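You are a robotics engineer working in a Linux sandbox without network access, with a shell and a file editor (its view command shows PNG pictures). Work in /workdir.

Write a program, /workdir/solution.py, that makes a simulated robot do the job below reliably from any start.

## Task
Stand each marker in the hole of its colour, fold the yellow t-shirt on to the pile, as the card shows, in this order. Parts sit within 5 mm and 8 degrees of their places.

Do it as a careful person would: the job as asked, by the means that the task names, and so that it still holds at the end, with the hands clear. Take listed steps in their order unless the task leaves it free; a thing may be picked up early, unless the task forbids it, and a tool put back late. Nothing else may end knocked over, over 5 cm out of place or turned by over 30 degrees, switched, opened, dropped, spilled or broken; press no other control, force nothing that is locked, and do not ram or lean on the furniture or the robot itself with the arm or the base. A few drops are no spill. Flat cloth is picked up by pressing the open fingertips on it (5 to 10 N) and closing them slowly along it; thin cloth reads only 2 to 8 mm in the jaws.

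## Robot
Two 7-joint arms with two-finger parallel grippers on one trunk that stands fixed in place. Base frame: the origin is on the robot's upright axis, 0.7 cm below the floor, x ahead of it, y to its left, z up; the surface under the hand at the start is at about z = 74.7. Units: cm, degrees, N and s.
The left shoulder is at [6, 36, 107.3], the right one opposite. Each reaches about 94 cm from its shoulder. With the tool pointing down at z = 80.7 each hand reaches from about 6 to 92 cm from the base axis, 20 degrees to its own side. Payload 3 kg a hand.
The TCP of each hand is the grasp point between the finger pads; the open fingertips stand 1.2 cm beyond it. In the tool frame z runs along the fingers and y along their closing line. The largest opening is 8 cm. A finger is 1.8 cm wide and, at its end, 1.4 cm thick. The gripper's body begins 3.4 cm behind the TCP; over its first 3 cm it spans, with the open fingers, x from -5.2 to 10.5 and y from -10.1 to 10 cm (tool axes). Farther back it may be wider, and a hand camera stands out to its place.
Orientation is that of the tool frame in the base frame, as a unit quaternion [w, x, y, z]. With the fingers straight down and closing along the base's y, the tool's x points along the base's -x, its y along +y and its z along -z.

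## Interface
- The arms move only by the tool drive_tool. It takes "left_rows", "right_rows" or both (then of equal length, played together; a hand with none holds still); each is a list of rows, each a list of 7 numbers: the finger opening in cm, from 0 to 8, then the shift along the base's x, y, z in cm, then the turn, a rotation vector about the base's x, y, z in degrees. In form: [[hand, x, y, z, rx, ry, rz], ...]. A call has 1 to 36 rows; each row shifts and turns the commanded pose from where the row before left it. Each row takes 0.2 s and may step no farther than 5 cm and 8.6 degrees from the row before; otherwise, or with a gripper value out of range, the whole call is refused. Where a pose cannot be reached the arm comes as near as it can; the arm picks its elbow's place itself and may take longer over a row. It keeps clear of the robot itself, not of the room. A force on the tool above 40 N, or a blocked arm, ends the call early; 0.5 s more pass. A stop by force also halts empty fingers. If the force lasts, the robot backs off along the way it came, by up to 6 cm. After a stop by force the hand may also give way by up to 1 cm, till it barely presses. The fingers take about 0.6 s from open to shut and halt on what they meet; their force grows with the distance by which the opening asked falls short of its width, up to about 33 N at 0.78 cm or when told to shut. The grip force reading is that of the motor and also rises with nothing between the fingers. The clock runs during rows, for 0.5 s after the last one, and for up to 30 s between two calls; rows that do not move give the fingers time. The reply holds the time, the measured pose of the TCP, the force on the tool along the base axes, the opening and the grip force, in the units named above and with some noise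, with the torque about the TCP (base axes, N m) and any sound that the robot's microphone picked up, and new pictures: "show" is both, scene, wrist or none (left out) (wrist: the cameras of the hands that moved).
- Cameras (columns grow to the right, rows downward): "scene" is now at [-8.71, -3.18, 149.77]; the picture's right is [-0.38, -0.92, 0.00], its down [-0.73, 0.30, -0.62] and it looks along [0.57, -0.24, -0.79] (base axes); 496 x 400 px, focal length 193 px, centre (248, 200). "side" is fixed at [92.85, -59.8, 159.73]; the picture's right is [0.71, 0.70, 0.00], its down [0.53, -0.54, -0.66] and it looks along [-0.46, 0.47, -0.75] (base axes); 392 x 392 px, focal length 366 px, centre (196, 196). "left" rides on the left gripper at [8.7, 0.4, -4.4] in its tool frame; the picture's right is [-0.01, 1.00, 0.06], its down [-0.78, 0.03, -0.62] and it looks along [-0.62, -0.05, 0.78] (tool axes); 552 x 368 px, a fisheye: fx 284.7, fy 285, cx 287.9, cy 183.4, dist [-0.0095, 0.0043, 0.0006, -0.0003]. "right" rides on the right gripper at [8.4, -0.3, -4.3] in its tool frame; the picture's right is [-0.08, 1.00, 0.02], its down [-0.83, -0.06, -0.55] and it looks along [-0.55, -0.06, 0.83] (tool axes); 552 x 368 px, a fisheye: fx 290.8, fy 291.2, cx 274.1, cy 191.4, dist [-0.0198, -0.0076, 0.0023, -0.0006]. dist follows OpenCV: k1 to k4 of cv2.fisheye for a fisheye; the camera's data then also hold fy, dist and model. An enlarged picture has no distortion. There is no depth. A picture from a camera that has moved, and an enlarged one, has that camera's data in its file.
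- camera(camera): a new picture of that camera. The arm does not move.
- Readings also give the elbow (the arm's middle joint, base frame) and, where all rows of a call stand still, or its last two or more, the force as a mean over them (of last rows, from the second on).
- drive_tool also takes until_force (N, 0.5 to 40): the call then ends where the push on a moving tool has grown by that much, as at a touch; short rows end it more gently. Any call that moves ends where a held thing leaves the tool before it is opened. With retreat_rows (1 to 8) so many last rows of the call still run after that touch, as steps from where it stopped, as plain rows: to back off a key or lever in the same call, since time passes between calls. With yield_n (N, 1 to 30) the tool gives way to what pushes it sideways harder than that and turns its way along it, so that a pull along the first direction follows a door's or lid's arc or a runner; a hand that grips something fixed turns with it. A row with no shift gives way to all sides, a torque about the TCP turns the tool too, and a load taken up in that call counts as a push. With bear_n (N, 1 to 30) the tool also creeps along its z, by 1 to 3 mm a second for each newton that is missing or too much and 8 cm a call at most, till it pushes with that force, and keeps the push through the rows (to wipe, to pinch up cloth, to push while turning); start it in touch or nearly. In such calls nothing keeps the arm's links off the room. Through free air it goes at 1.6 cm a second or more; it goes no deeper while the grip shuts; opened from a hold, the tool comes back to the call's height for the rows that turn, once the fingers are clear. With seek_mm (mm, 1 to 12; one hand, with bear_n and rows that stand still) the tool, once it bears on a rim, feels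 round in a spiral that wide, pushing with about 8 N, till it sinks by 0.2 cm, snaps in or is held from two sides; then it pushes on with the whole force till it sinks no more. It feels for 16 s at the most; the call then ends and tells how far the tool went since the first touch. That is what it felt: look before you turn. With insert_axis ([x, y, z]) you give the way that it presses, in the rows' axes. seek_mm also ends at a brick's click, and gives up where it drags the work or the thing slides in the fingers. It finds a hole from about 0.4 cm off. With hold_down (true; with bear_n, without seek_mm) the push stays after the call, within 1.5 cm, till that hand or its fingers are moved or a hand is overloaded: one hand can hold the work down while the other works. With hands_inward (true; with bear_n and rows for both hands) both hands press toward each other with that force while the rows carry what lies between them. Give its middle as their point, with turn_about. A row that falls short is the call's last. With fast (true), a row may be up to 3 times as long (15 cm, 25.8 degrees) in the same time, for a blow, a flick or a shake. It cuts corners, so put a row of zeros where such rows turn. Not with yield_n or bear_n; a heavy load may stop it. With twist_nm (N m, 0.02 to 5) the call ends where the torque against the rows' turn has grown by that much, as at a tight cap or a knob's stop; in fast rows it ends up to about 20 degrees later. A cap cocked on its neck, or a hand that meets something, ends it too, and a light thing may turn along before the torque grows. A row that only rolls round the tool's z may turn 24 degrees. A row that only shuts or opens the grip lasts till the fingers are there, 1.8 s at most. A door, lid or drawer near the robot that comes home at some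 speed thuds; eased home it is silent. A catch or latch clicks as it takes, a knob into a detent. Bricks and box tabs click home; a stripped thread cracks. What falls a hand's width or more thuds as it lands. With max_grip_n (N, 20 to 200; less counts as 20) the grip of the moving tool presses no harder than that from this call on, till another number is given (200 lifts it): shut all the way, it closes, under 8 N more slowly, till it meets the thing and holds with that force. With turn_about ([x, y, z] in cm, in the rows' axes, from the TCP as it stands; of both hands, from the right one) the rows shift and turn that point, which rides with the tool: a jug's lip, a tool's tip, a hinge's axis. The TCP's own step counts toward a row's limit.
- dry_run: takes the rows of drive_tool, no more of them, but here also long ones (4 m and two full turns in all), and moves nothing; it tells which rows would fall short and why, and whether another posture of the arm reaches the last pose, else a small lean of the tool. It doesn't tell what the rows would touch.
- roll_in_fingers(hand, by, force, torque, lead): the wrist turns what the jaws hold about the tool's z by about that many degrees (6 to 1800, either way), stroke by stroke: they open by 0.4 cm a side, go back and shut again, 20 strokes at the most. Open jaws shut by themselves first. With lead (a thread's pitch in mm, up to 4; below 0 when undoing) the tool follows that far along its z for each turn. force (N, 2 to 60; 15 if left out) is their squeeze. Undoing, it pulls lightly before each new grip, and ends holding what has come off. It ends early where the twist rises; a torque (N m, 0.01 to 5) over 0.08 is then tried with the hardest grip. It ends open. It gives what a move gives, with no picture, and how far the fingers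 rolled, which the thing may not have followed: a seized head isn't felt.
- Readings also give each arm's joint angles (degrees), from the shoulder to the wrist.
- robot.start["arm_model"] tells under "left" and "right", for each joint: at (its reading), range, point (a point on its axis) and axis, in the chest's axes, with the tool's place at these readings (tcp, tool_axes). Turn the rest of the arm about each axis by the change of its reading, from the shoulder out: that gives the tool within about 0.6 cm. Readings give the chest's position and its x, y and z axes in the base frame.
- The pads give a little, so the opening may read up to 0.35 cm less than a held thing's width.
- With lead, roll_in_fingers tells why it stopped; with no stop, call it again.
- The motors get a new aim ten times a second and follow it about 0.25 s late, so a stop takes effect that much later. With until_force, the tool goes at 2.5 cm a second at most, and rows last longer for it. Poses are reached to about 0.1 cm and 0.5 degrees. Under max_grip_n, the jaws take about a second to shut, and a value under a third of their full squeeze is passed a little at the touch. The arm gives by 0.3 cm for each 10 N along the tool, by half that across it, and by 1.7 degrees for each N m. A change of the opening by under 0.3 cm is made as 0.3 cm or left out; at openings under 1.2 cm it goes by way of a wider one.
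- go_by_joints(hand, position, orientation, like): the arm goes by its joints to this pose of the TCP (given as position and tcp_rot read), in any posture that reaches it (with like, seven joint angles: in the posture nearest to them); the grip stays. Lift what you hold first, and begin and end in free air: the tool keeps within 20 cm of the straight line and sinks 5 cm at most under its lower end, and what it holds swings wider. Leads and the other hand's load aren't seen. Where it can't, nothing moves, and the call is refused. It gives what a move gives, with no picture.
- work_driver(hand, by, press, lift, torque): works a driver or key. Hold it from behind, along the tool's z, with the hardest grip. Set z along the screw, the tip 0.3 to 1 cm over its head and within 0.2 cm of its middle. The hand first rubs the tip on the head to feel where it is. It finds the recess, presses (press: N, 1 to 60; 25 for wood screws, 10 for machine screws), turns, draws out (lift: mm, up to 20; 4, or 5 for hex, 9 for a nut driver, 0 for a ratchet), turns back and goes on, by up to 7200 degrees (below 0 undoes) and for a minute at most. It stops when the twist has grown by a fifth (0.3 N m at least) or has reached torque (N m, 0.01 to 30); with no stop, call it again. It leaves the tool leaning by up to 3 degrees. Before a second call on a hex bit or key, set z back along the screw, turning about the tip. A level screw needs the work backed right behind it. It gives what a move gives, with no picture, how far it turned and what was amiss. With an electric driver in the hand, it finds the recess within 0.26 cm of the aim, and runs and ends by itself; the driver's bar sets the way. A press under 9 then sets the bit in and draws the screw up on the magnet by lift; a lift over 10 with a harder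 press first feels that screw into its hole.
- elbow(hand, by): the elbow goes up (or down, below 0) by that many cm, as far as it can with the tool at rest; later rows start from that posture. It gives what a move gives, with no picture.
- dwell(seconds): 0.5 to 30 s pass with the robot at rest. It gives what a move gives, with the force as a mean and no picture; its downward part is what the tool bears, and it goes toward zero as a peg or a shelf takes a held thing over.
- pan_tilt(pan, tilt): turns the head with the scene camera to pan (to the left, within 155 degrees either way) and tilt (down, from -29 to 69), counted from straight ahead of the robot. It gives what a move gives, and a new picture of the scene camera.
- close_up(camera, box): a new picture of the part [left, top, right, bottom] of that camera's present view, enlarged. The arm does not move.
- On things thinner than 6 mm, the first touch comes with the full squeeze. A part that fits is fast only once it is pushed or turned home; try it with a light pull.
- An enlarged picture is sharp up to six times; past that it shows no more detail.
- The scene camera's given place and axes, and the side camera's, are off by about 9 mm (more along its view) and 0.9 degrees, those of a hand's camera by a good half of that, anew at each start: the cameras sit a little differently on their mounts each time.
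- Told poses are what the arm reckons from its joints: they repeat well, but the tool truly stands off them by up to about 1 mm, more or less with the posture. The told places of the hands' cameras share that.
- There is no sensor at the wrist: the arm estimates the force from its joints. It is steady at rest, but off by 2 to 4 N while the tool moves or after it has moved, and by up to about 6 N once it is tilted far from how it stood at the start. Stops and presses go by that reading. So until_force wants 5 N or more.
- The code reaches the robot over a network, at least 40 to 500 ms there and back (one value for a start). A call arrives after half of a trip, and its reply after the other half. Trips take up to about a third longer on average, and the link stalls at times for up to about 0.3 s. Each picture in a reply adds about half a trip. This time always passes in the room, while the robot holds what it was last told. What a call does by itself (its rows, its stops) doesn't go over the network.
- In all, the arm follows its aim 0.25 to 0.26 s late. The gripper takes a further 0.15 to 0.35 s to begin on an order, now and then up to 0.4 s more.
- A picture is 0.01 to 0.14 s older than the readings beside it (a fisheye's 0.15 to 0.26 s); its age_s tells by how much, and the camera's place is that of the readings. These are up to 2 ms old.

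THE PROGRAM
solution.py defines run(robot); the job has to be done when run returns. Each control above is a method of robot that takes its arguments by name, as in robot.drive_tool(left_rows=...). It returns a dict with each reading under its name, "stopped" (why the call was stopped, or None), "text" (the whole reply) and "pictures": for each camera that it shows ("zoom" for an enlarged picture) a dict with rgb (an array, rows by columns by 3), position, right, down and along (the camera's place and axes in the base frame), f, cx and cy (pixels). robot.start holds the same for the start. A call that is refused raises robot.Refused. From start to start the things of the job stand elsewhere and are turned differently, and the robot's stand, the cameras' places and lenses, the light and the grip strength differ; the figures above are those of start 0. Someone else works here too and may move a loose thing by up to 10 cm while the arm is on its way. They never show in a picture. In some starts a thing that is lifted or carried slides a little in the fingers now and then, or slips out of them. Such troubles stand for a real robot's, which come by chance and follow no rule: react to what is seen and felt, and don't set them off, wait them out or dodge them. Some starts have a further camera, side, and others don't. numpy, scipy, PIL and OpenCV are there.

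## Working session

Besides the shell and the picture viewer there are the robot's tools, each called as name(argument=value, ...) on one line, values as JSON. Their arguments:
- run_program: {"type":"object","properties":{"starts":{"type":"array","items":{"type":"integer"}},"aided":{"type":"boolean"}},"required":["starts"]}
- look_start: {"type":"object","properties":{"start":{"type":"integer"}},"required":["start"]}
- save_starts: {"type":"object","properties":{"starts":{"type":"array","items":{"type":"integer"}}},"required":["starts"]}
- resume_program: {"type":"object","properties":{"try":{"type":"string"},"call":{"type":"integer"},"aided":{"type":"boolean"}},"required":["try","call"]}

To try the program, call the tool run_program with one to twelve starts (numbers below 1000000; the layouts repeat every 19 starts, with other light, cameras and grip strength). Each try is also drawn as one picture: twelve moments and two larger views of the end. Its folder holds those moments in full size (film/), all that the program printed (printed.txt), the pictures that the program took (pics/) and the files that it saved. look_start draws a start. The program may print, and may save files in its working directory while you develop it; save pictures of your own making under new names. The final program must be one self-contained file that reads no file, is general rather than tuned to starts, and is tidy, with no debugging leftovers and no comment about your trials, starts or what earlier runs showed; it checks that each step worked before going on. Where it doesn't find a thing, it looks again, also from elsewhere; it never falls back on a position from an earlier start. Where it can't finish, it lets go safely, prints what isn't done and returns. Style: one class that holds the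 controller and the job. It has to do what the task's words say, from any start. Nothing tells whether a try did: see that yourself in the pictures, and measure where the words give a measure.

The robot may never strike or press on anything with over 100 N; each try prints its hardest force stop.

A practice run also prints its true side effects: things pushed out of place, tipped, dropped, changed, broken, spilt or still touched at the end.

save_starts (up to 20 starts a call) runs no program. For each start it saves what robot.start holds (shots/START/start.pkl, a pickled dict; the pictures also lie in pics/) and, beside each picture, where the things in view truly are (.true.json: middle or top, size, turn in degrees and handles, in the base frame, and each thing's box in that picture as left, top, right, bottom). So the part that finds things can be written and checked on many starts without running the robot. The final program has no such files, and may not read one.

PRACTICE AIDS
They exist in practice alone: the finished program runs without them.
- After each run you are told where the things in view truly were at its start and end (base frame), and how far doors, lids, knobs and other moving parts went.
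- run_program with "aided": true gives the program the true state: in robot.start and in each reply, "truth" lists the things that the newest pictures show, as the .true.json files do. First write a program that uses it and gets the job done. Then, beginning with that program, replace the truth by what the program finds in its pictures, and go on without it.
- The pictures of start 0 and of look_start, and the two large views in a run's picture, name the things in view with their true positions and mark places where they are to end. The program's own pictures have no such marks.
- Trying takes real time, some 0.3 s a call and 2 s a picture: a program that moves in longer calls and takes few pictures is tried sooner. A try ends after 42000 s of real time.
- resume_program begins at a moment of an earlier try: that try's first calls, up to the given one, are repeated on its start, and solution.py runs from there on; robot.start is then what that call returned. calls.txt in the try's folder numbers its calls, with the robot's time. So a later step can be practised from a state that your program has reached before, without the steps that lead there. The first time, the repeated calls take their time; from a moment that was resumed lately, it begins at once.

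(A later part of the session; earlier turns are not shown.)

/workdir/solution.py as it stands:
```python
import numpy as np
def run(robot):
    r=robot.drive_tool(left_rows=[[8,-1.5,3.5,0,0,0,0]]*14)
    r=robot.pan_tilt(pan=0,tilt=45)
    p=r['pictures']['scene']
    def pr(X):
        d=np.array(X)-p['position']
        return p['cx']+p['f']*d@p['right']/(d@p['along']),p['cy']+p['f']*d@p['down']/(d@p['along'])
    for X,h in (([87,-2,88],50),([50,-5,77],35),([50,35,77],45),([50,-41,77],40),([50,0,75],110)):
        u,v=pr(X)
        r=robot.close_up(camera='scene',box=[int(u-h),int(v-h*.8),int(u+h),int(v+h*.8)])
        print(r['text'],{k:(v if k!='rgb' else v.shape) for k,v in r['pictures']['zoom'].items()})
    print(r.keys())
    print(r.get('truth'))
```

```bash
cd /workdir; ls -R runs/003_start0; cat runs/003_start0/calls.txt; cat > mont.py <<'E'
import sys
from PIL import Image, ImageDraw
import os
def mont(files,out,n=3,scale=1.0,label=True):
    ims=[Image.open(f).convert('RGB') for f in files]
    if scale!=1: ims=[im.resize((int(im.width*scale),int(im.height*scale)),Image.LANCZOS) for im in ims]
    w=max(i.width for i in ims);h=max(i.height for i in ims)
    M=Image.new('RGB',(w*min(n,len(ims)),h*((len(ims)+n-1)//n)))
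    for i,im in enumerate(ims):
        if label: ImageDraw.Draw(im).text((3,3),'/'.join(files[i].split('/')[-3:]).replace('runs/',''),fill=(255,0,255))
        M.paste(im,((i%n)*w,(i//n)*h))
    M.save(out)
if __name__=='__main__':
    mont(sys.argv[4:],sys.argv[1],int(sys.argv[2]),float(sys.argv[3]))
E
python3 mont.py tmp/a.png 3 1.3 runs/003_start0/pics/*.png
python3 -c "
import json,pickle
for i in range(19):
    T={}
    for c in ('scene','right','left','side'):
        for t in json.load(open(f'shots/{i}/pics/000_{c}.true.json'))['things']:
            T[(t['name'],tuple(t['centre']))]=t
    d=pickle.load(open(f'shots/{i}/start.pkl','rb'))
    s=''
    for (n,c),t in T.items():
        if n=='fabric marker': s+=f\" M{c[:2]} {t['yaw']} {t['size'][2]}\"
    for (n,c),t in T.items():
        if n=='yellow t-shirt': s+=f\"\n   shirt {c} {t['top_z']}\"
        elif n=='folded t-shirt': s+=f\" F {t['top_z']}\"
        elif n!='fabric marker': s+=f\" {n[-8:]} {c[:2]} {t.get('size')[:2]} {t.get('yaw')} {t.get('foot_top_z')[0]}\"
    p=d['pictures']['scene']
    print(i,s,' cam',p['f'])
"
```

```text
runs/003_start0:
calls.txt
film
film.png
pics
printed.txt
solution.py

runs/003_start0/film:
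00_0s.png
01_0s.png
02_0s.png
03_5s.png
04_5s.png
05_5s.png
06_5s.png
07_5s.png
08_5s.png
09_7s.png
10_7s.png
11_7s.png

runs/003_start0/pics:
000_left.json
000_left.png
000_right.json
000_right.png
000_scene.json
000_scene.png
000_side.json
000_side.png
002_scene.json
002_scene.png
003_zoom.json
003_zoom.png
004_zoom.json
004_zoom.png
005_zoom.json
005_zoom.png
006_zoom.json
006_zoom.png
007_zoom.json
007_zoom.png
1 3.5 s drive_tool
2 5.0 s pan_tilt
3 5.4 s close_up
4 5.8 s close_up
5 6.2 s close_up
6 6.6 s close_up
7 7.0 s close_up
0  M(45.6, -42.6) 12.0 11.8 M(52.1, -41.7) 11.0 11.8 M(40.9, -42.6) -3.0 11.8
   shirt (49.7, -5.0, 77.5) 83.9 ing card (87.5, -1.7) [42.0, 19.3] -84.0 74.7 er board (50.4, -41.3) [18.5, 24.1] -82.0 74.7 er stand (58.6, -40.1) [14.4, 5.2] -82.0 75.3  cam 192.8
1  M(43.0, -49.9) 23.0 12.5 M(47.5, -49.5) 10.0 12.5 M(37.3, -51.4) 26.0 12.5
   shirt (49.2, -9.8, 76.8) 85.2 er board (47.2, -50.6) [18.6, 27.0] -84.0 73.7 er stand (56.5, -49.7) [15.3, 5.5] -84.0 74.3 F 78.3 F 76.3 rt board (46.5, 18.1) [20.4, 26.9] -61.0 73.7  cam 208.9
2  M(45.7, -29.2) 14.0 11.7 M(52.2, -28.8) 16.0 11.7 M(41.4, -31.5) 16.0 11.7
   shirt (44.4, 10.6, 76.8) 84.7 er board (50.0, -28.6) [19.1, 24.5] -79.0 73.6 er stand (58.3, -27.0) [14.3, 5.2] -79.0 74.2 ing card (87.9, 9.0) [42.0, 19.3] -78.0 73.6  cam 236.8
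3  M(45.9, -36.7) 5.0 11.9 M(49.5, -37.4) 7.0 11.9 M(41.6, -39.3) 17.0 11.9
   shirt (41.9, 1.1, 76.3) 85.3 er board (49.8, -37.2) [18.5, 24.3] -83.0 73.4 er stand (58.1, -36.2) [14.6, 5.3] -83.0 74.0 F 78.0 F 76.0 rt board (57.6, 29.3) [22.4, 27.8] -109.0 73.4  cam 235.4
4  M(40.5, -39.8) 140.0 10.9 M(45.9, -40.7) -45.0 10.9 M(35.7, -38.4) -23.0 10.9
   shirt (42.4, -0.4, 76.9) 84.2 er board (44.9, -40.6) [17.9, 25.5] -96.0 74.0 er stand (53.6, -41.6) [13.4, 4.8] -96.0 74.6  cam 254.3
5  M(47.0, -20.9) -138.0 10.9 M(52.1, -19.6) -166.0 10.9 M(41.2, -21.1) 24.0 10.9
   shirt (39.0, 18.2, 76.5) 85.2 er board (50.5, -19.6) [18.1, 27.1] -86.0 73.3 er stand (59.8, -19.0) [13.4, 4.8] -86.0 73.9 ing card (86.7, 20.4) [42.0, 19.3] -83.0 73.3  cam 219.8
6  M(48.9, -24.6) 7.0 11.4 M(55.2, -24.5) -24.0 11.4 M(43.5, -23.0) -7.0 11.4
   shirt (54.6, 16.4, 77.5) 85.4 er board (53.0, -23.7) [18.8, 25.6] -95.0 74.3 er stand (61.8, -24.5) [14.0, 5.0] -95.0 74.9 ing card (96.0, 2.5) [42.0, 19.3] -105.0 74.3  cam 224.0
7  M(49.2, -30.8) -165.0 12.4 M(54.1, -30.8) 19.0 12.4 M(44.1, -32.2) 23.0 12.4
   shirt (48.2, 5.6, 77.3) 83.1 er board (52.7, -31.7) [17.8, 26.9] -84.0 74.5 er stand (61.9, -30.6) [15.1, 5.5] -84.0 75.1 ing card (90.0, 5.4) [42.0, 19.3] -84.0 74.5  cam 257.3
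8  M(50.5, -44.1) -179.0 12.3 M(55.4, -44.7) 20.0 12.3 M(43.8, -46.3) 21.0 12.3
   shirt (45.2, -5.7, 78.0) 87.0 er board (53.6, -43.7) [17.0, 27.7] -78.0 74.8 er stand (62.9, -41.7) [15.0, 5.4] -78.0 75.4  cam 218.1
9  M(50.0, -42.1) -20.0 12.3 M(55.1, -42.1) -16.0 12.3 M(42.8, -40.5) 3.0 12.3
   shirt (53.7, -5.3, 75.8) 81.1 er board (53.0, -42.5) [16.6, 26.0] -101.0 73.2 er stand (61.8, -44.3) [15.0, 5.4] -101.0 73.8 F 77.8 F 75.8 rt board (64.1, 28.8) [19.8, 25.0] -105.0 73.2 ing card (95.1, -9.3) [42.0, 19.3] -82.0 73.2  cam 220.1
10  M(43.3, -42.3) -3.0 12.7 M(48.3, -42.9) 14.0 12.7 M(37.1, -43.6) -168.0 12.7
   shirt (44.8, -1.6, 76.6) 84.5 er board (46.8, -42.3) [18.5, 25.8] -84.0 73.4 er stand (55.7, -41.4) [15.5, 5.6] -84.0 73.9 ing card (87.0, -10.3) [42.0, 19.3] -106.0 73.4  cam 252.8
11  M(37.8, -52.3) -35.0 11.3 M(44.9, -52.6) 171.0 11.3 M(33.6, -52.0) -26.0 11.3
   shirt (45.4, -14.8, 77.6) 84.1 er board (43.0, -53.4) [16.7, 25.8] -98.0 74.5 er stand (51.9, -54.5) [13.8, 5.0] -98.0 75.1 F 79.2 F 77.1 rt board (56.9, 19.5) [22.3, 28.5] -111.0 74.5  cam 190.6
12  M(51.1, -47.6) -178.0 12.5 M(55.5, -46.5) -176.0 12.5 M(47.4, -50.3) 177.0 12.5
   shirt (44.9, -10.2, 77.4) 86.4 er board (55.4, -46.9) [18.5, 27.0] -69.0 73.8 er stand (64.2, -43.6) [15.2, 5.5] -69.0 74.4 F 78.4 F 76.4 rt board (58.1, 21.1) [22.1, 26.7] -78.0 73.8  cam 235.4
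13  M(43.6, -36.3) -7.0 11.1 M(49.8, -38.3) 167.0 11.1 M(39.1, -37.1) -22.0 11.1
   shirt (44.5, 3.3, 76.5) 84.4 ing card (89.4, -2.7) [42.0, 19.3] -97.0 73.3 er board (48.9, -36.9) [18.7, 26.6] -95.0 73.3 er stand (58.0, -37.6) [13.5, 4.9] -95.0 73.9  cam 207.5
14  M(45.3, -37.0) -179.0 12.2 M(49.8, -36.5) 6.0 12.2 M(40.8, -37.8) 179.0 12.2
   shirt (41.4, 2.9, 77.5) 84.5 er board (49.7, -36.7) [19.4, 26.8] -92.0 74.7 er stand (59.0, -37.0) [14.9, 5.4] -92.0 75.3  cam 218.9
15  M(49.3, -47.5) -12.0 11.0 M(54.5, -46.0) -14.0 11.0 M(44.0, -48.2) 10.0 11.0
   shirt (54.1, -8.5, 75.7) 81.0 F 77.7 F 75.6 er board (53.9, -47.5) [18.3, 26.5] -83.0 73.1 rt board (56.2, 18.9) [21.6, 27.3] -87.0 73.1 er stand (63.1, -46.3) [13.4, 4.8] -83.0 73.6  cam 236.1
16  M(50.7, -14.0) 173.0 11.7 M(54.9, -13.1) -15.0 11.7 M(45.8, -12.6) -28.0 11.7
   shirt (45.5, 23.6, 77.2) 83.8 er board (54.4, -13.2) [17.3, 26.4] -92.0 74.2 er stand (63.5, -13.5) [14.2, 5.1] -92.0 74.8 ing card (92.9, 23.0) [42.0, 19.3] -85.0 74.2  cam 217.2Traceback (most recent call last):
  File "<string>", line 15, in <module>
    elif n!='fabric marker': s+=f" {n[-8:]} {c[:2]} {t.get('size')[:2]} {t.get('yaw')} {t.get('foot_top_z')[0]}"
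                                                     ~~~~~~~~~~~~~^^^^
TypeError: 'NoneType' object is not subscriptable
```

View /workdir/tmp/a.png

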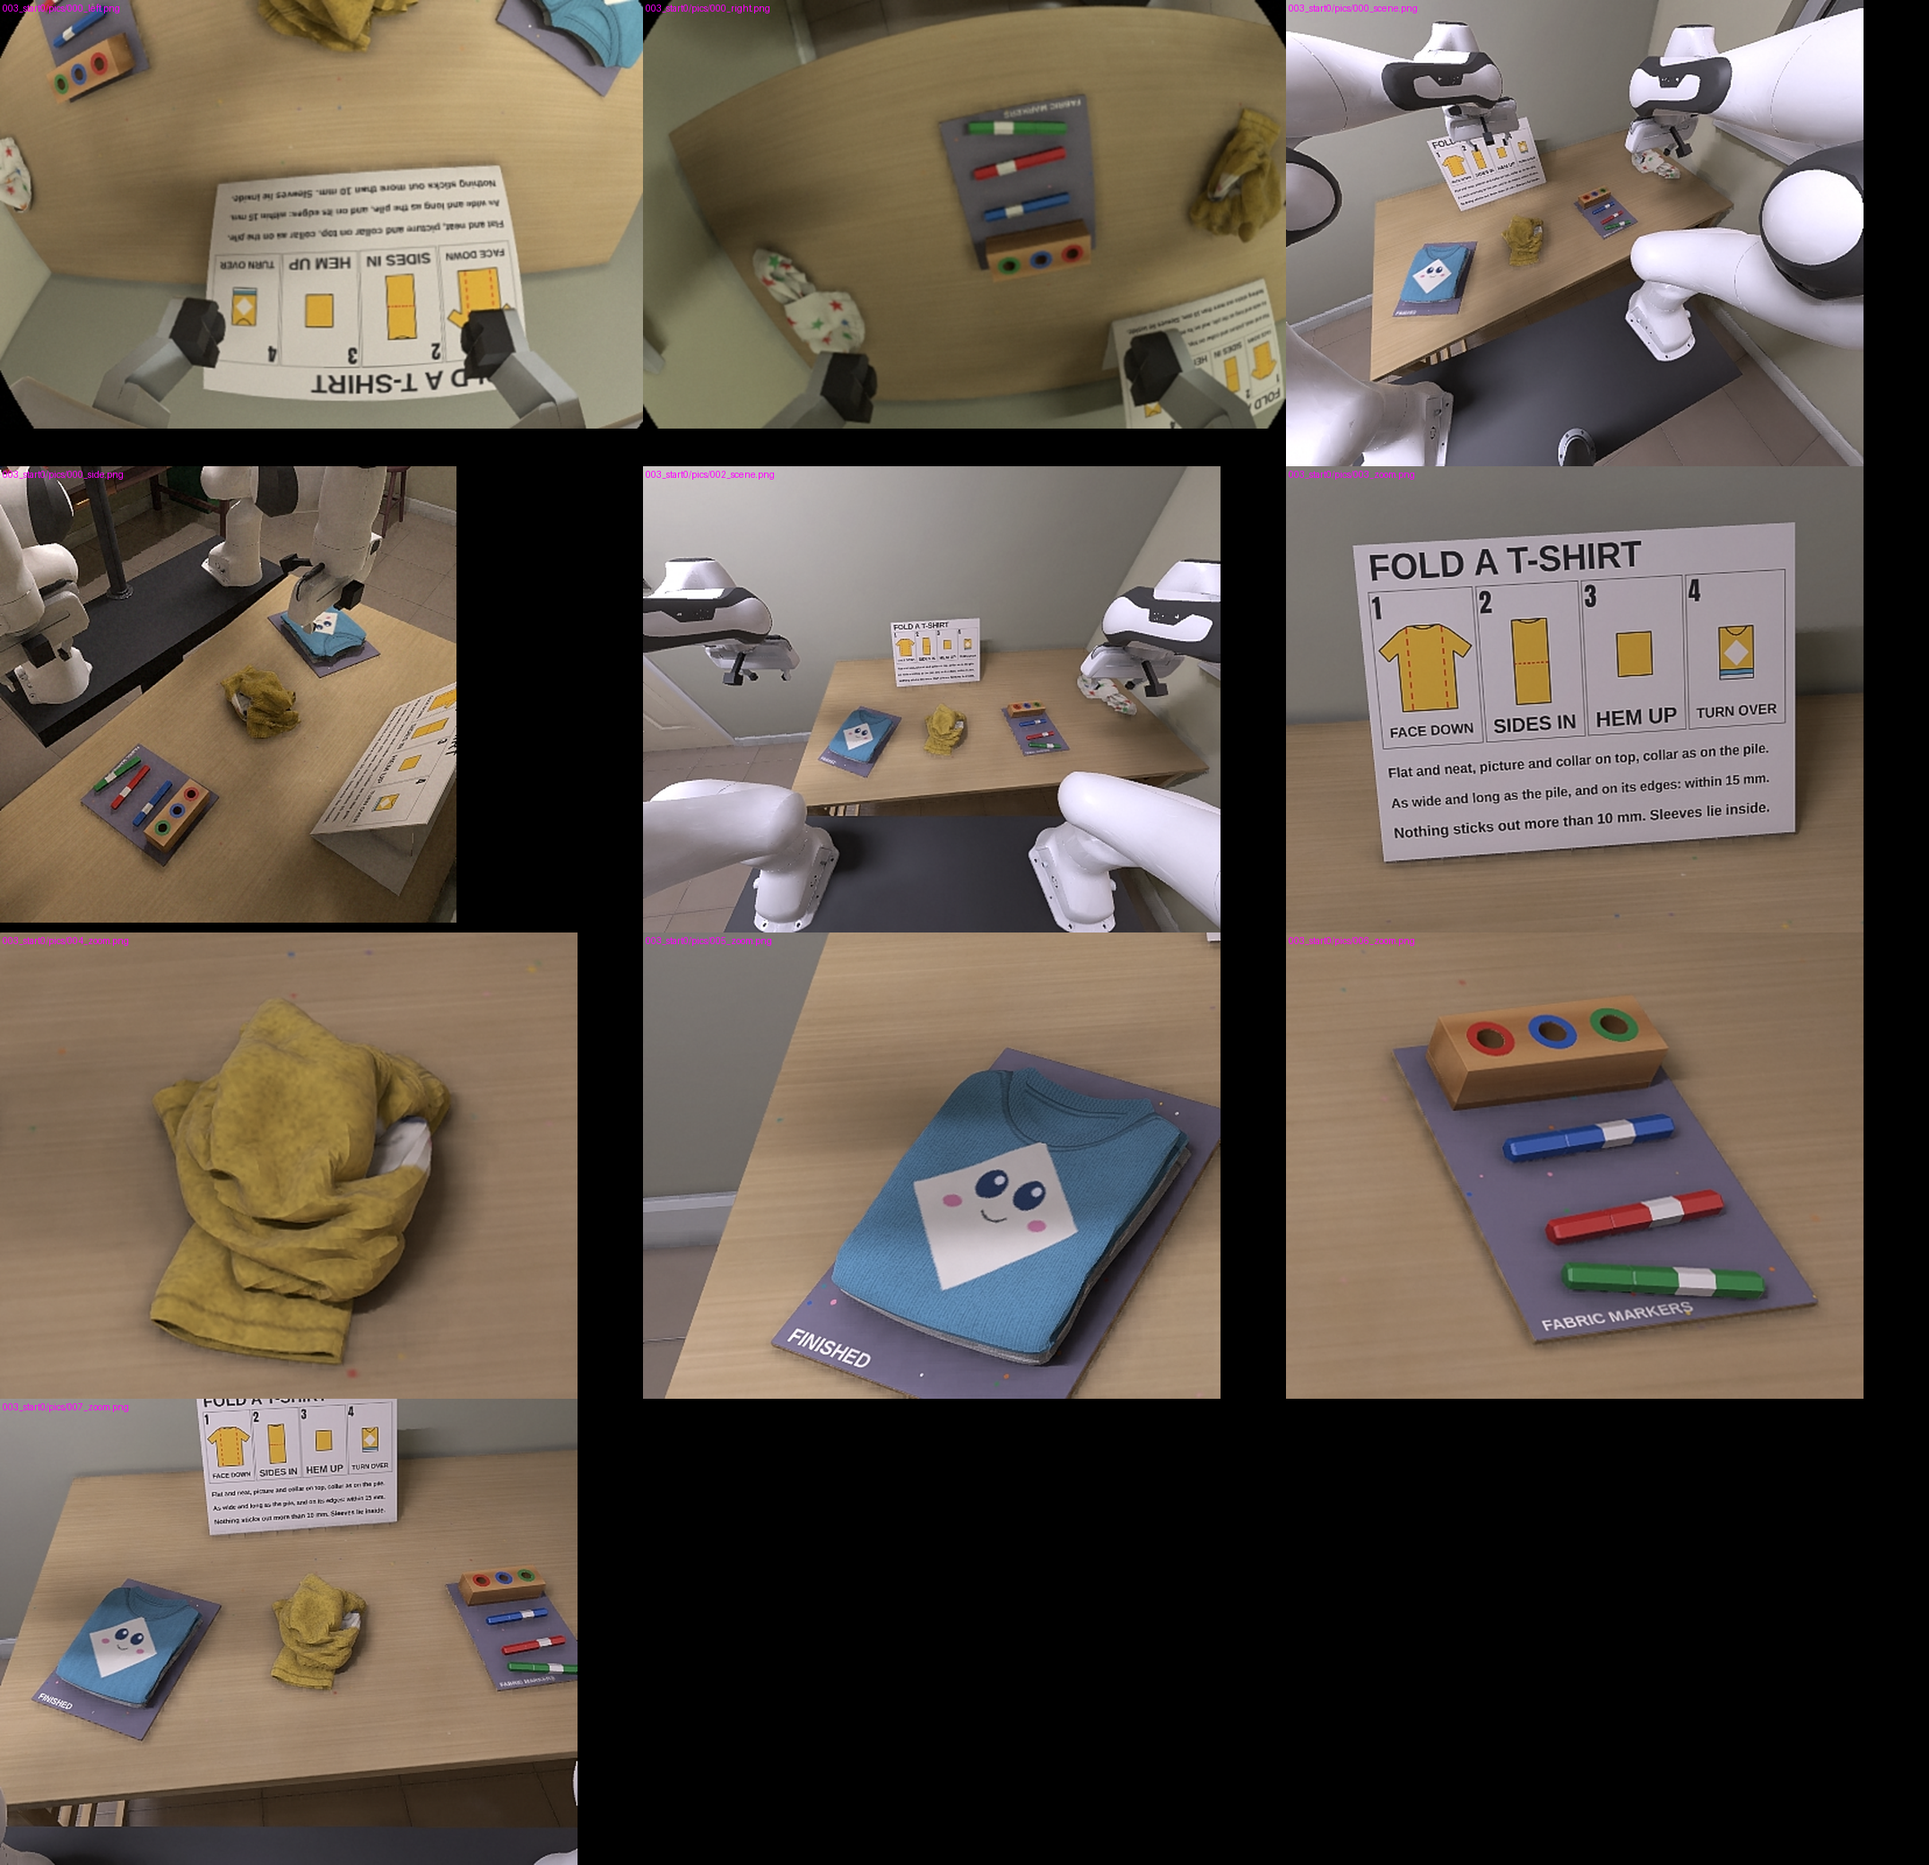

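View /workdir/runs/003_start0/film.png

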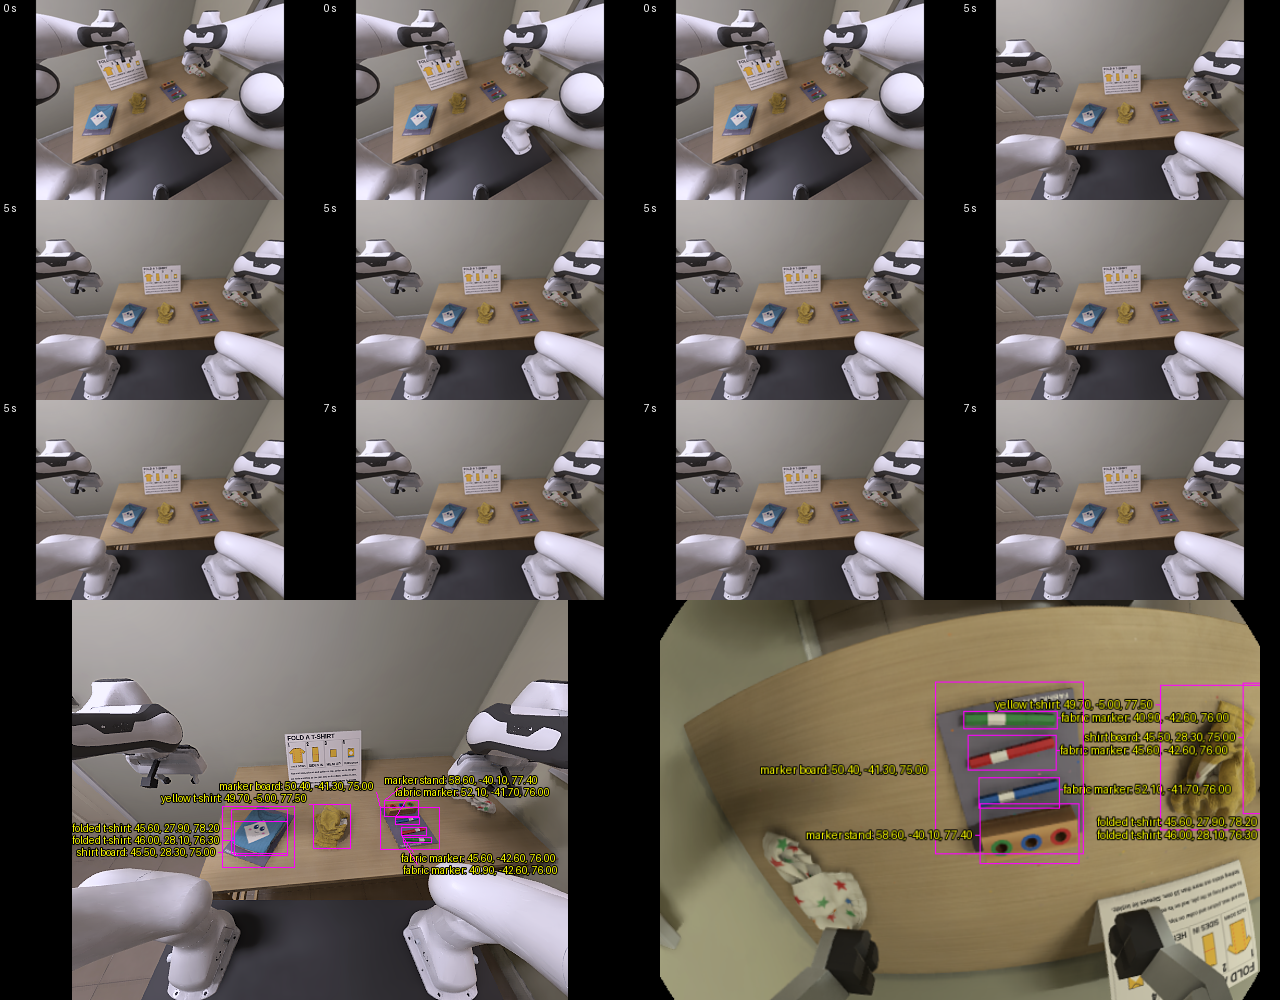

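```bash
cd /workdir; pip list 2>/dev/null | head -50; which gcc g++ cc clang; python3 --version; lscpu | grep -E "Model name|Flags" | cut -c1-600
```

```text
Python 3.13.15which: no gcc in (/usr/local/sbin:/usr/local/bin:/usr/sbin:/usr/bin:/sbin:/bin)
which: no g++ in (/usr/local/sbin:/usr/local/bin:/usr/sbin:/usr/bin:/sbin:/bin)
which: no cc in (/usr/local/sbin:/usr/local/bin:/usr/sbin:/usr/bin:/sbin:/bin)
which: no clang in (/usr/local/sbin:/usr/local/bin:/usr/sbin:/usr/bin:/sbin:/bin)
bash: lscpu: command not found
```

```bash
cd /workdir; mkdir -p dev; cat > dev/base.py <<'E'
import time
import cv2
import numpy as np
from scipy import ndimage, optimize
from scipy.spatial.transform import Rotation

DOWN = np.diag([-1.0, 1.0, -1.0])
UP = np.array([0.0, 0.0, 1.0])
HANDS = ("left", "right")


def turn(axis, degrees):
    axis = np.asarray(axis, float)
    return Rotation.from_rotvec(axis / np.linalg.norm(axis) * degrees, degrees=True).as_matrix()


def unit(v):
    v = np.asarray(v, float)
    return v / (np.linalg.norm(v, axis=-1, keepdims=True) + 1e-12)


def yawed(deg):
    return turn(UP, deg) @ DOWN


def project(cam, pts):
    d = np.asarray(pts, float) - cam["position"]
    x, y, z = d @ cam["right"], d @ cam["down"], d @ cam["along"]
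    if cam.get("model") == "fisheye":
        r = np.hypot(x, y) + 1e-9
        t = np.arctan2(r, z)
        k = cam["dist"]
        s = t * (1 + k[0] * t**2 + k[1] * t**4 + k[2] * t**6 + k[3] * t**8) / r
    else:
        s = 1 / np.maximum(z, 1e-3)
    return np.stack([cam["cx"] + cam["f"] * x * s, cam["cy"] + cam.get("fy", cam["f"]) * y * s], -1)


def rays(cam, px):
    px = np.asarray(px, float)
    x = (px[..., 0] - cam["cx"]) / cam["f"]
    y = (px[..., 1] - cam["cy"]) / cam.get("fy", cam["f"])
    z = np.ones_like(x)
    if cam.get("model") == "fisheye":
        r = np.hypot(x, y) + 1e-9
        t, k = r.copy(), cam["dist"]
        for _ in range(6):
            t = r / (1 + k[0] * t**2 + k[1] * t**4 + k[2] * t**6 + k[3] * t**8)
        x, y, z = x / r * np.sin(t), y / r * np.sin(t), np.cos(t)
    return unit(np.stack([x, y, z], -1) @ np.array([cam["right"], cam["down"], cam["along"]]))


def on_plane(cam, px, z):
    d = rays(cam, px)
    return cam["position"] + d * ((z - cam["position"][2]) / d[..., 2])[..., None]


class Dev:
    def __init__(self, robot):
        self.robot = robot
        self.now = dict(robot.start)
        self.cams = dict(robot.start.get("pictures", {}))
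        if "left_position" not in self.now or "right_position" not in self.now:
            self.note(robot.dwell(seconds=0.5))
        self.grip = {h: (0.0 if self.now[h + "_grip_force"] > 5 else float(np.clip(round(self.now[h + "_finger_gap"], 1), 0, 8))) for h in HANDS}
        self.t0 = time.time()
        self.n = 0

    def note(self, r):
        self.now.update(r)
        self.cams.update(r.get("pictures") or {})
        return r

    def pos(self, h):
        return np.array(self.now[h + "_position"], float)

    def rot(self, h):
        w, x, y, z = self.now[h + "_tcp_rot"]
        return Rotation.from_quat([x, y, z, w]).as_matrix()

    def st(self, tag=""):
        n = self.now
        print(tag, f"t={n['t']} real={time.time()-self.t0:.0f}", n["stopped"] or "", " | ".join(
            f"{h[0]} {n[h+'_position']} F{n[h+'_force']} gap {n[h+'_finger_gap']} {n[h+'_grip_force']}N" for h in HANDS))

    def path(self, legs, step=4.5, angle=8.0, **kw):
        """legs: list of dict hand -> (pos|None, R|None, grip|None), optional 'step', 'rows'."""
        hands = [h for h in HANDS if any(h in leg for leg in legs)]
        cur = {h: (self.pos(h), self.rot(h), self.grip[h]) for h in hands}
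        rows = {h: [] for h in hands}
        for leg in legs:
            goal = {h: tuple(c if g is None else g for c, g in zip(cur[h], tuple(leg.get(h, ())) + (None,) * 3)) for h in hands}
            d = {h: (np.asarray(goal[h][0], float) - cur[h][0], Rotation.from_matrix(goal[h][1] @ cur[h][1].T).as_rotvec(degrees=True)) for h in hands}
            n = max([leg.get("rows", 1)] + [int(np.ceil(max(np.linalg.norm(a) / leg.get("step", step), np.linalg.norm(b) / angle) - 1e-6)) for a, b in d.values()])
            for h in hands:
                for i in range(n):
                    g = cur[h][2] + (goal[h][2] - cur[h][2]) * (i + 1) / n
                    rows[h].append([float(np.clip(g, 0, 8)), *(d[h][0] / n).tolist(), *(d[h][1] / n).tolist()])
                cur[h] = (np.asarray(goal[h][0], float), goal[h][1], goal[h][2])
        for i in range(0, len(rows[hands[0]]), 36):
            r = self.note(self.robot.drive_tool(**{h + "_rows": rows[h][i:i + 36] for h in hands}, **kw))
            for h in hands:
                self.grip[h] = rows[h][i:i + 36][-1][0]
            if r["stopped"]:
                break
        return r

    def go(self, h, p=None, R=None, g=None, rows=1, **kw):
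        return self.path([{h: (p, R, g), "rows": rows}], **kw)

    def zoom(self, cam, centre, half):
        if cam not in self.cams or cam in HANDS:
            self.note(self.robot.camera(camera=cam))
        c = self.cams[cam]
        H, W = c["rgb"].shape[:2]
        u, v = project(c, centre)
        r = min(half * c["f"] / np.linalg.norm(np.asarray(centre) - c["position"]), W / 2)
        u = np.clip(u, r, W - r); v = np.clip(v, r * H / W, H - r * H / W)
        return self.note(self.robot.close_up(camera=cam, box=[int(u - r), int(v - r * H / W), int(u + r), int(v + r * H / W)]))["pictures"]["zoom"]

    def thing(self, name="yellow t-shirt"):
        return next((t for t in self.now.get("truth", []) if t["name"] == name), None)
E
cat > mk.sh <<'E'
#!/bin/bash
# usage: mk.sh <<'E' experiment body E
cat /workdir/dev/base.py > /workdir/solution.py; cat >> /workdir/solution.py; python3 -m py_compile /workdir/solution.py
E
chmod +x mk.sh
./mk.sh <<'E'
def run(robot):
    d=Dev(robot)
    d.path([{'left':([35,40,115],DOWN),'right':([50,-5,95],DOWN,6)}]); d.st()
    d.note(robot.pan_tilt(pan=0,tilt=40))
    d.go('right',[50,-5,80]); d.st()
    r=d.go('right',[50,-5,75],until_force=6); d.st(); print(r['text'])
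    r=d.go('right',g=0,rows=6); d.st(); print(r['text'])
    r=d.go('right',[45,-5,130],step=3); d.st(); print(r['text'])
    d.note(robot.dwell(seconds=2)); d.st()
    d.zoom('scene',[45,-5,110],35); print(d.thing())
    d.zoom('side',[45,-5,110],35)
    d.note(robot.camera(camera='right')); d.st()
E
```

```text
(no output)
```

run_program(starts=[0], aided=true)

```text
start 0: the program ran to its end; ended at 21 s after 10 calls; force stops 0; side effects: tee is still touched; picture: runs/004_start0/film.png
truly, at the start (base frame, cm): fabric marker middle [45.6, -42.6, 76.0], turned 12.0 degrees; fabric marker middle [52.1, -41.7, 76.0], turned 11.0 degrees; fabric marker middle [40.9, -42.6, 76.0], turned -3.0 degrees; yellow t-shirt middle [49.7, -5.0, 77.5], its own corners (two of the hem, then the upper outer ends) [[56.0, -6.2, 75.8], [54.6, 0.5, 74.8], [40.3, 3.1, 75.0], [59.5, -2.9, 74.8]], the middle of its top edge [50.0, -6.4, 74.9], 21% lying open; folding card middle [87.5, -1.7, 87.9], turned -84.0 degrees; marker board middle [50.4, -41.3, 75.0], turned -82.0 degrees; marker stand middle [58.6, -40.1, 77.4], turned -82.0 degrees
truly, at the end (base frame, cm): fabric marker middle [45.6, -42.6, 76.0], turned 12.0 degrees; fabric marker middle [52.1, -41.7, 76.0], turned 11.0 degrees; fabric marker middle [40.9, -42.6, 76.0], turned -3.0 degrees; yellow t-shirt middle [45.2, -5.3, 117.6], its own corners (two of the hem, then the upper outer ends) [[49.9, -6.6, 123.0], [47.2, 0.4, 103.9], [41.3, -6.9, 98.8], [52.8, -1.1, 114.3]], the middle of its top edge [45.9, -4.7, 110.8], 13% lying open; folded t-shirt middle [45.6, 27.9, 78.2]; folded t-shirt middle [46.0, 28.1, 76.3]; shirt board middle [45.5, 28.3, 75.0], turned -110.0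 degrees
12.8 real=69  l [35.05, 39.86, 115.06] F[-0.5, -0.4, -0.1] gap 7.99 0.0N | r [50.02, -4.95, 77.75] F[-1.9, 0.7, 2.3] gap 0.89 25.9N
t: 12.8
left_position: [35.05, 39.86, 115.06]
left_tcp_rot: [0.0, -0.001, 1.0, 0.0]
left_force: [-0.5, -0.4, -0.1]
left_mean force: [-0.27, -0.35, 0.04]
left_torque: [0.05, -0.03, 0.01]
left_finger_gap: 7.99
left_grip_force: 0.0
left_joint angles: [10.5, -51.2, -13.2, 149.0, -10.4, 81.6, 3.7]
left_elbow: [-12.89, 41.4, 133.4]
right_position: [50.02, -4.95, 77.75]
right_tcp_rot: [0.002, 0.003, 1.0, 0.002]
right_force: [-1.9, 0.7, 2.3]
right_mean force: [-1.57, 1.16, 1.64]
right_torque: [0.1, -0.16, -0.14]
right_finger_gap: 0.89
right_grip_force: 25.9
right_joint angles: [10.0, 32.3, 22.3, 126.9, -28.1, 25.3, 55.2]
right_elbow: [28.42, -28.87, 129.9]
right joints allow a turn about the tool's z of: [120.0, -290.0]
chest position: [-0.02, -0.0, 107.29]
chest axes: [[1.0, 0.0, 0.0001], [0.0, 1.0, 0.0], [-0.0001, 0.0, 1.0]]
head pan, tilt: [-0.1, 40.0]
 t=17.1 real=111  l [35.05, 39.86, 115.06] F[-0.1, -0.1, -0.1] gap 7.99 0.1N | r [44.9, -4.99, 129.89] F[-1.1, 1.4, -3.0] gap 0.86 25.0N
t: 17.1
left_position: [35.05, 39.86, 115.06]
left_tcp_rot: [0.0, -0.001, 1.0, 0.0]
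left_force: [-0.1, -0.1, -0.1]
left_torque: [-0.05, 0.04, 0.06]
left_finger_gap: 7.99
left_grip_force: 0.1
left_joint angles: [10.4, -51.2, -13.2, 149.0, -10.4, 81.6, 3.7]
left_elbow: [-12.89, 41.4, 133.4]
right_position: [44.9, -4.99, 129.89]
right_tcp_rot: [0.001, 0.003, 1.0, 0.001]
right_force: [-1.1, 1.4, -3.0]
right_torque: [-0.15, -0.06, -0.26]
right_finger_gap: 0.86
right_grip_force: 25.0
right_joint angles: [1.5, -11.0, 32.3, 95.3, 5.9, 94.0, 34.1]
right_elbow: [6.7, -31.59, 139.68]
right joints allow a turn about the tool's z of: [130.0, -240.0]
chest position: [-0.02, -0.0, 107.29]
chest axes: [[1.0, 0.0, 0.0], [0.0, 1.0, 0.0], [0.0, 0.0, 1.0]]
head pan, tilt: [-0.1, 40.0]
 t=19.9 real=131  l [35.05, 39.86, 115.06] F[-0.4, -0.1, -0.1] gap 7.99 0.1N | r [44.92, -4.98, 129.86] F[-1.2, 1.2, -2.8] gap 0.86 25.2N
{'name': 'yellow t-shirt', 'centre': [45.2, -5.3, 117.6], 'corners': [[39.9, -13.0, 106.5], [50.7, -11.2, 115.8], [53.8, 0.3, 123.1], [36.8, -4.5, 109.5]], 'top_z': 131.0, 'own_corners': [[49.9, -6.6, 123.0], [47.2, 0.4, 103.9], [41.3, -6.9, 98.8], [52.8, -1.1, 114.3]], 'lies_open': 0.13, 'neck': [45.9, -4.7, 110.8]}
 t=19.9 real=141  l [35.05, 39.86, 115.06] F[-0.4, -0.1, -0.1] gap 7.99 0.1N | r [44.92, -4.98, 129.86] F[-1.2, 1.2, -2.8] gap 0.86 25.2N
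```

```bash
cd /workdir; d=$(ls -d runs/* | tail -1); cat $d/printed.txt; python3 mont.py tmp/a.png 3 1 $(ls $d/pics/*.png | grep -v 000_)
```

```text
 t=3.8 real=3  l [35.02, 39.88, 115.06] F[0.3, -0.5, -0.1] gap 7.99 0.0N | r [50.03, -5.19, 94.95] F[-0.7, 1.7, -0.7] gap 5.97 0.1N
 t=7.8 real=15  l [35.06, 39.85, 115.06] F[-0.2, -0.5, -0.1] gap 7.99 0.1N | r [49.97, -4.88, 80.02] F[-1.0, 0.6, -0.5] gap 5.97 0.1N
 t=9.9 real=38 stopped in row 2 (right hand): the force on the tool changed by as much as was asked; the commanded pose now lies on the row's line, as far along as the tool got l [35.03, 39.86, 115.07] F[-0.5, -0.4, 0.3] gap 7.99 0.1N | r [50.07, -4.96, 77.78] F[-1.1, 0.3, 1.7] gap 5.97 0.1N
t: 9.9
left_position: [35.03, 39.86, 115.07]
left_tcp_rot: [0.0, -0.001, 1.0, 0.0]
left_force: [-0.5, -0.4, 0.3]
left_torque: [0.08, -0.02, 0.04]
left_finger_gap: 7.99
left_grip_force: 0.1
left_joint angles: [10.5, -51.2, -13.2, 149.0, -10.4, 81.6, 3.7]
left_elbow: [-12.89, 41.4, 133.4]
right_position: [50.07, -4.96, 77.78]
right_tcp_rot: [0.001, 0.002, 1.0, 0.0]
right_force: [-1.1, 0.3, 1.7]
right_torque: [0.2, -0.14, -0.09]
right_finger_gap: 5.97
right_grip_force: 0.1
right_joint angles: [9.9, 32.3, 22.4, 126.7, -28.1, 25.6, 55.0]
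right_elbow: [28.5, -28.9, 129.87]
right joints allow a turn about the tool's z of: [120.0, -290.0]
chest position: [-0.04, -0.0, 107.29]
chest axes: [[1.0, 0.0, 0.0002], [0.0, 1.0, 0.0], [-0.0002, 0.0, 1.0]]
head pan, tilt: [-0.1, 40.0]
stopped in row 2 (right hand): the force on the tool changed by as much as was asked; the commanded pose now lies on the row's line, as far along as the tool got
 t=12.8 real=69  l [35.05, 39.86, 115.06] F[-0.5, -0.4, -0.1] gap 7.99 0.0N | r [50.02, -4.95, 77.75] F[-1.9, 0.7, 2.3] gap 0.89 25.9N
t: 12.8
left_position: [35.05, 39.86, 115.06]
left_tcp_rot: [0.0, -0.001, 1.0, 0.0]
left_force: [-0.5, -0.4, -0.1]
left_mean force: [-0.27, -0.35, 0.04]
left_torque: [0.05, -0.03, 0.01]
left_finger_gap: 7.99
left_grip_force: 0.0
left_joint angles: [10.5, -51.2, -13.2, 149.0, -10.4, 81.6, 3.7]
left_elbow: [-12.89, 41.4, 133.4]
right_position: [50.02, -4.95, 77.75]
right_tcp_rot: [0.002, 0.003, 1.0, 0.002]
right_force: [-1.9, 0.7, 2.3]
right_mean force: [-1.57, 1.16, 1.64]
right_torque: [0.1, -0.16, -0.14]
right_finger_gap: 0.89
right_grip_force: 25.9
right_joint angles: [10.0, 32.3, 22.3, 126.9, -28.1, 25.3, 55.2]
right_elbow: [28.42, -28.87, 129.9]
right joints allow a turn about the tool's z of: [120.0, -290.0]
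chest position: [-0.02, -0.0, 107.29]
chest axes: [[1.0, 0.0, 0.0001], [0.0, 1.0, 0.0], [-0.0001, 0.0, 1.0]]
head pan, tilt: [-0.1, 40.0]
 t=17.1 real=111  l [35.05, 39.86, 115.06] F[-0.1, -0.1, -0.1] gap 7.99 0.1N | r [44.9, -4.99, 129.89] F[-1.1, 1.4, -3.0] gap 0.86 25.0N
t: 17.1
left_position: [35.05, 39.86, 115.06]
left_tcp_rot: [0.0, -0.001, 1.0, 0.0]
left_force: [-0.1, -0.1, -0.1]
left_torque: [-0.05, 0.04, 0.06]
left_finger_gap: 7.99
left_grip_force: 0.1
left_joint angles: [10.4, -51.2, -13.2, 149.0, -10.4, 81.6, 3.7]
left_elbow: [-12.89, 41.4, 133.4]
right_position: [44.9, -4.99, 129.89]
right_tcp_rot: [0.001, 0.003, 1.0, 0.001]
right_force: [-1.1, 1.4, -3.0]
right_torque: [-0.15, -0.06, -0.26]
right_finger_gap: 0.86
right_grip_force: 25.0
right_joint angles: [1.5, -11.0, 32.3, 95.3, 5.9, 94.0, 34.1]
right_elbow: [6.7, -31.59, 139.68]
right joints allow a turn about the tool's z of: [130.0, -240.0]
chest position: [-0.02, -0.0, 107.29]
chest axes: [[1.0, 0.0, 0.0], [0.0, 1.0, 0.0], [0.0, 0.0, 1.0]]
head pan, tilt: [-0.1, 40.0]
 t=19.9 real=131  l [35.05, 39.86, 115.06] F[-0.4, -0.1, -0.1] gap 7.99 0.1N | r [44.92, -4.98, 129.86] F[-1.2, 1.2, -2.8] gap 0.86 25.2N
{'name': 'yellow t-shirt', 'centre': [45.2, -5.3, 117.6], 'corners': [[39.9, -13.0, 106.5], [50.7, -11.2, 115.8], [53.8, 0.3, 123.1], [36.8, -4.5, 109.5]], 'top_z': 131.0, 'own_corners': [[49.9, -6.6, 123.0], [47.2, 0.4, 103.9], [41.3, -6.9, 98.8], [52.8, -1.1, 114.3]], 'lies_open': 0.13, 'neck': [45.9, -4.7, 110.8]}
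 t=19.9 real=141  l [35.05, 39.86, 115.06] F[-0.4, -0.1, -0.1] gap 7.99 0.1N | r [44.92, -4.98, 129.86] F[-1.2, 1.2, -2.8] gap 0.86 25.2N
```

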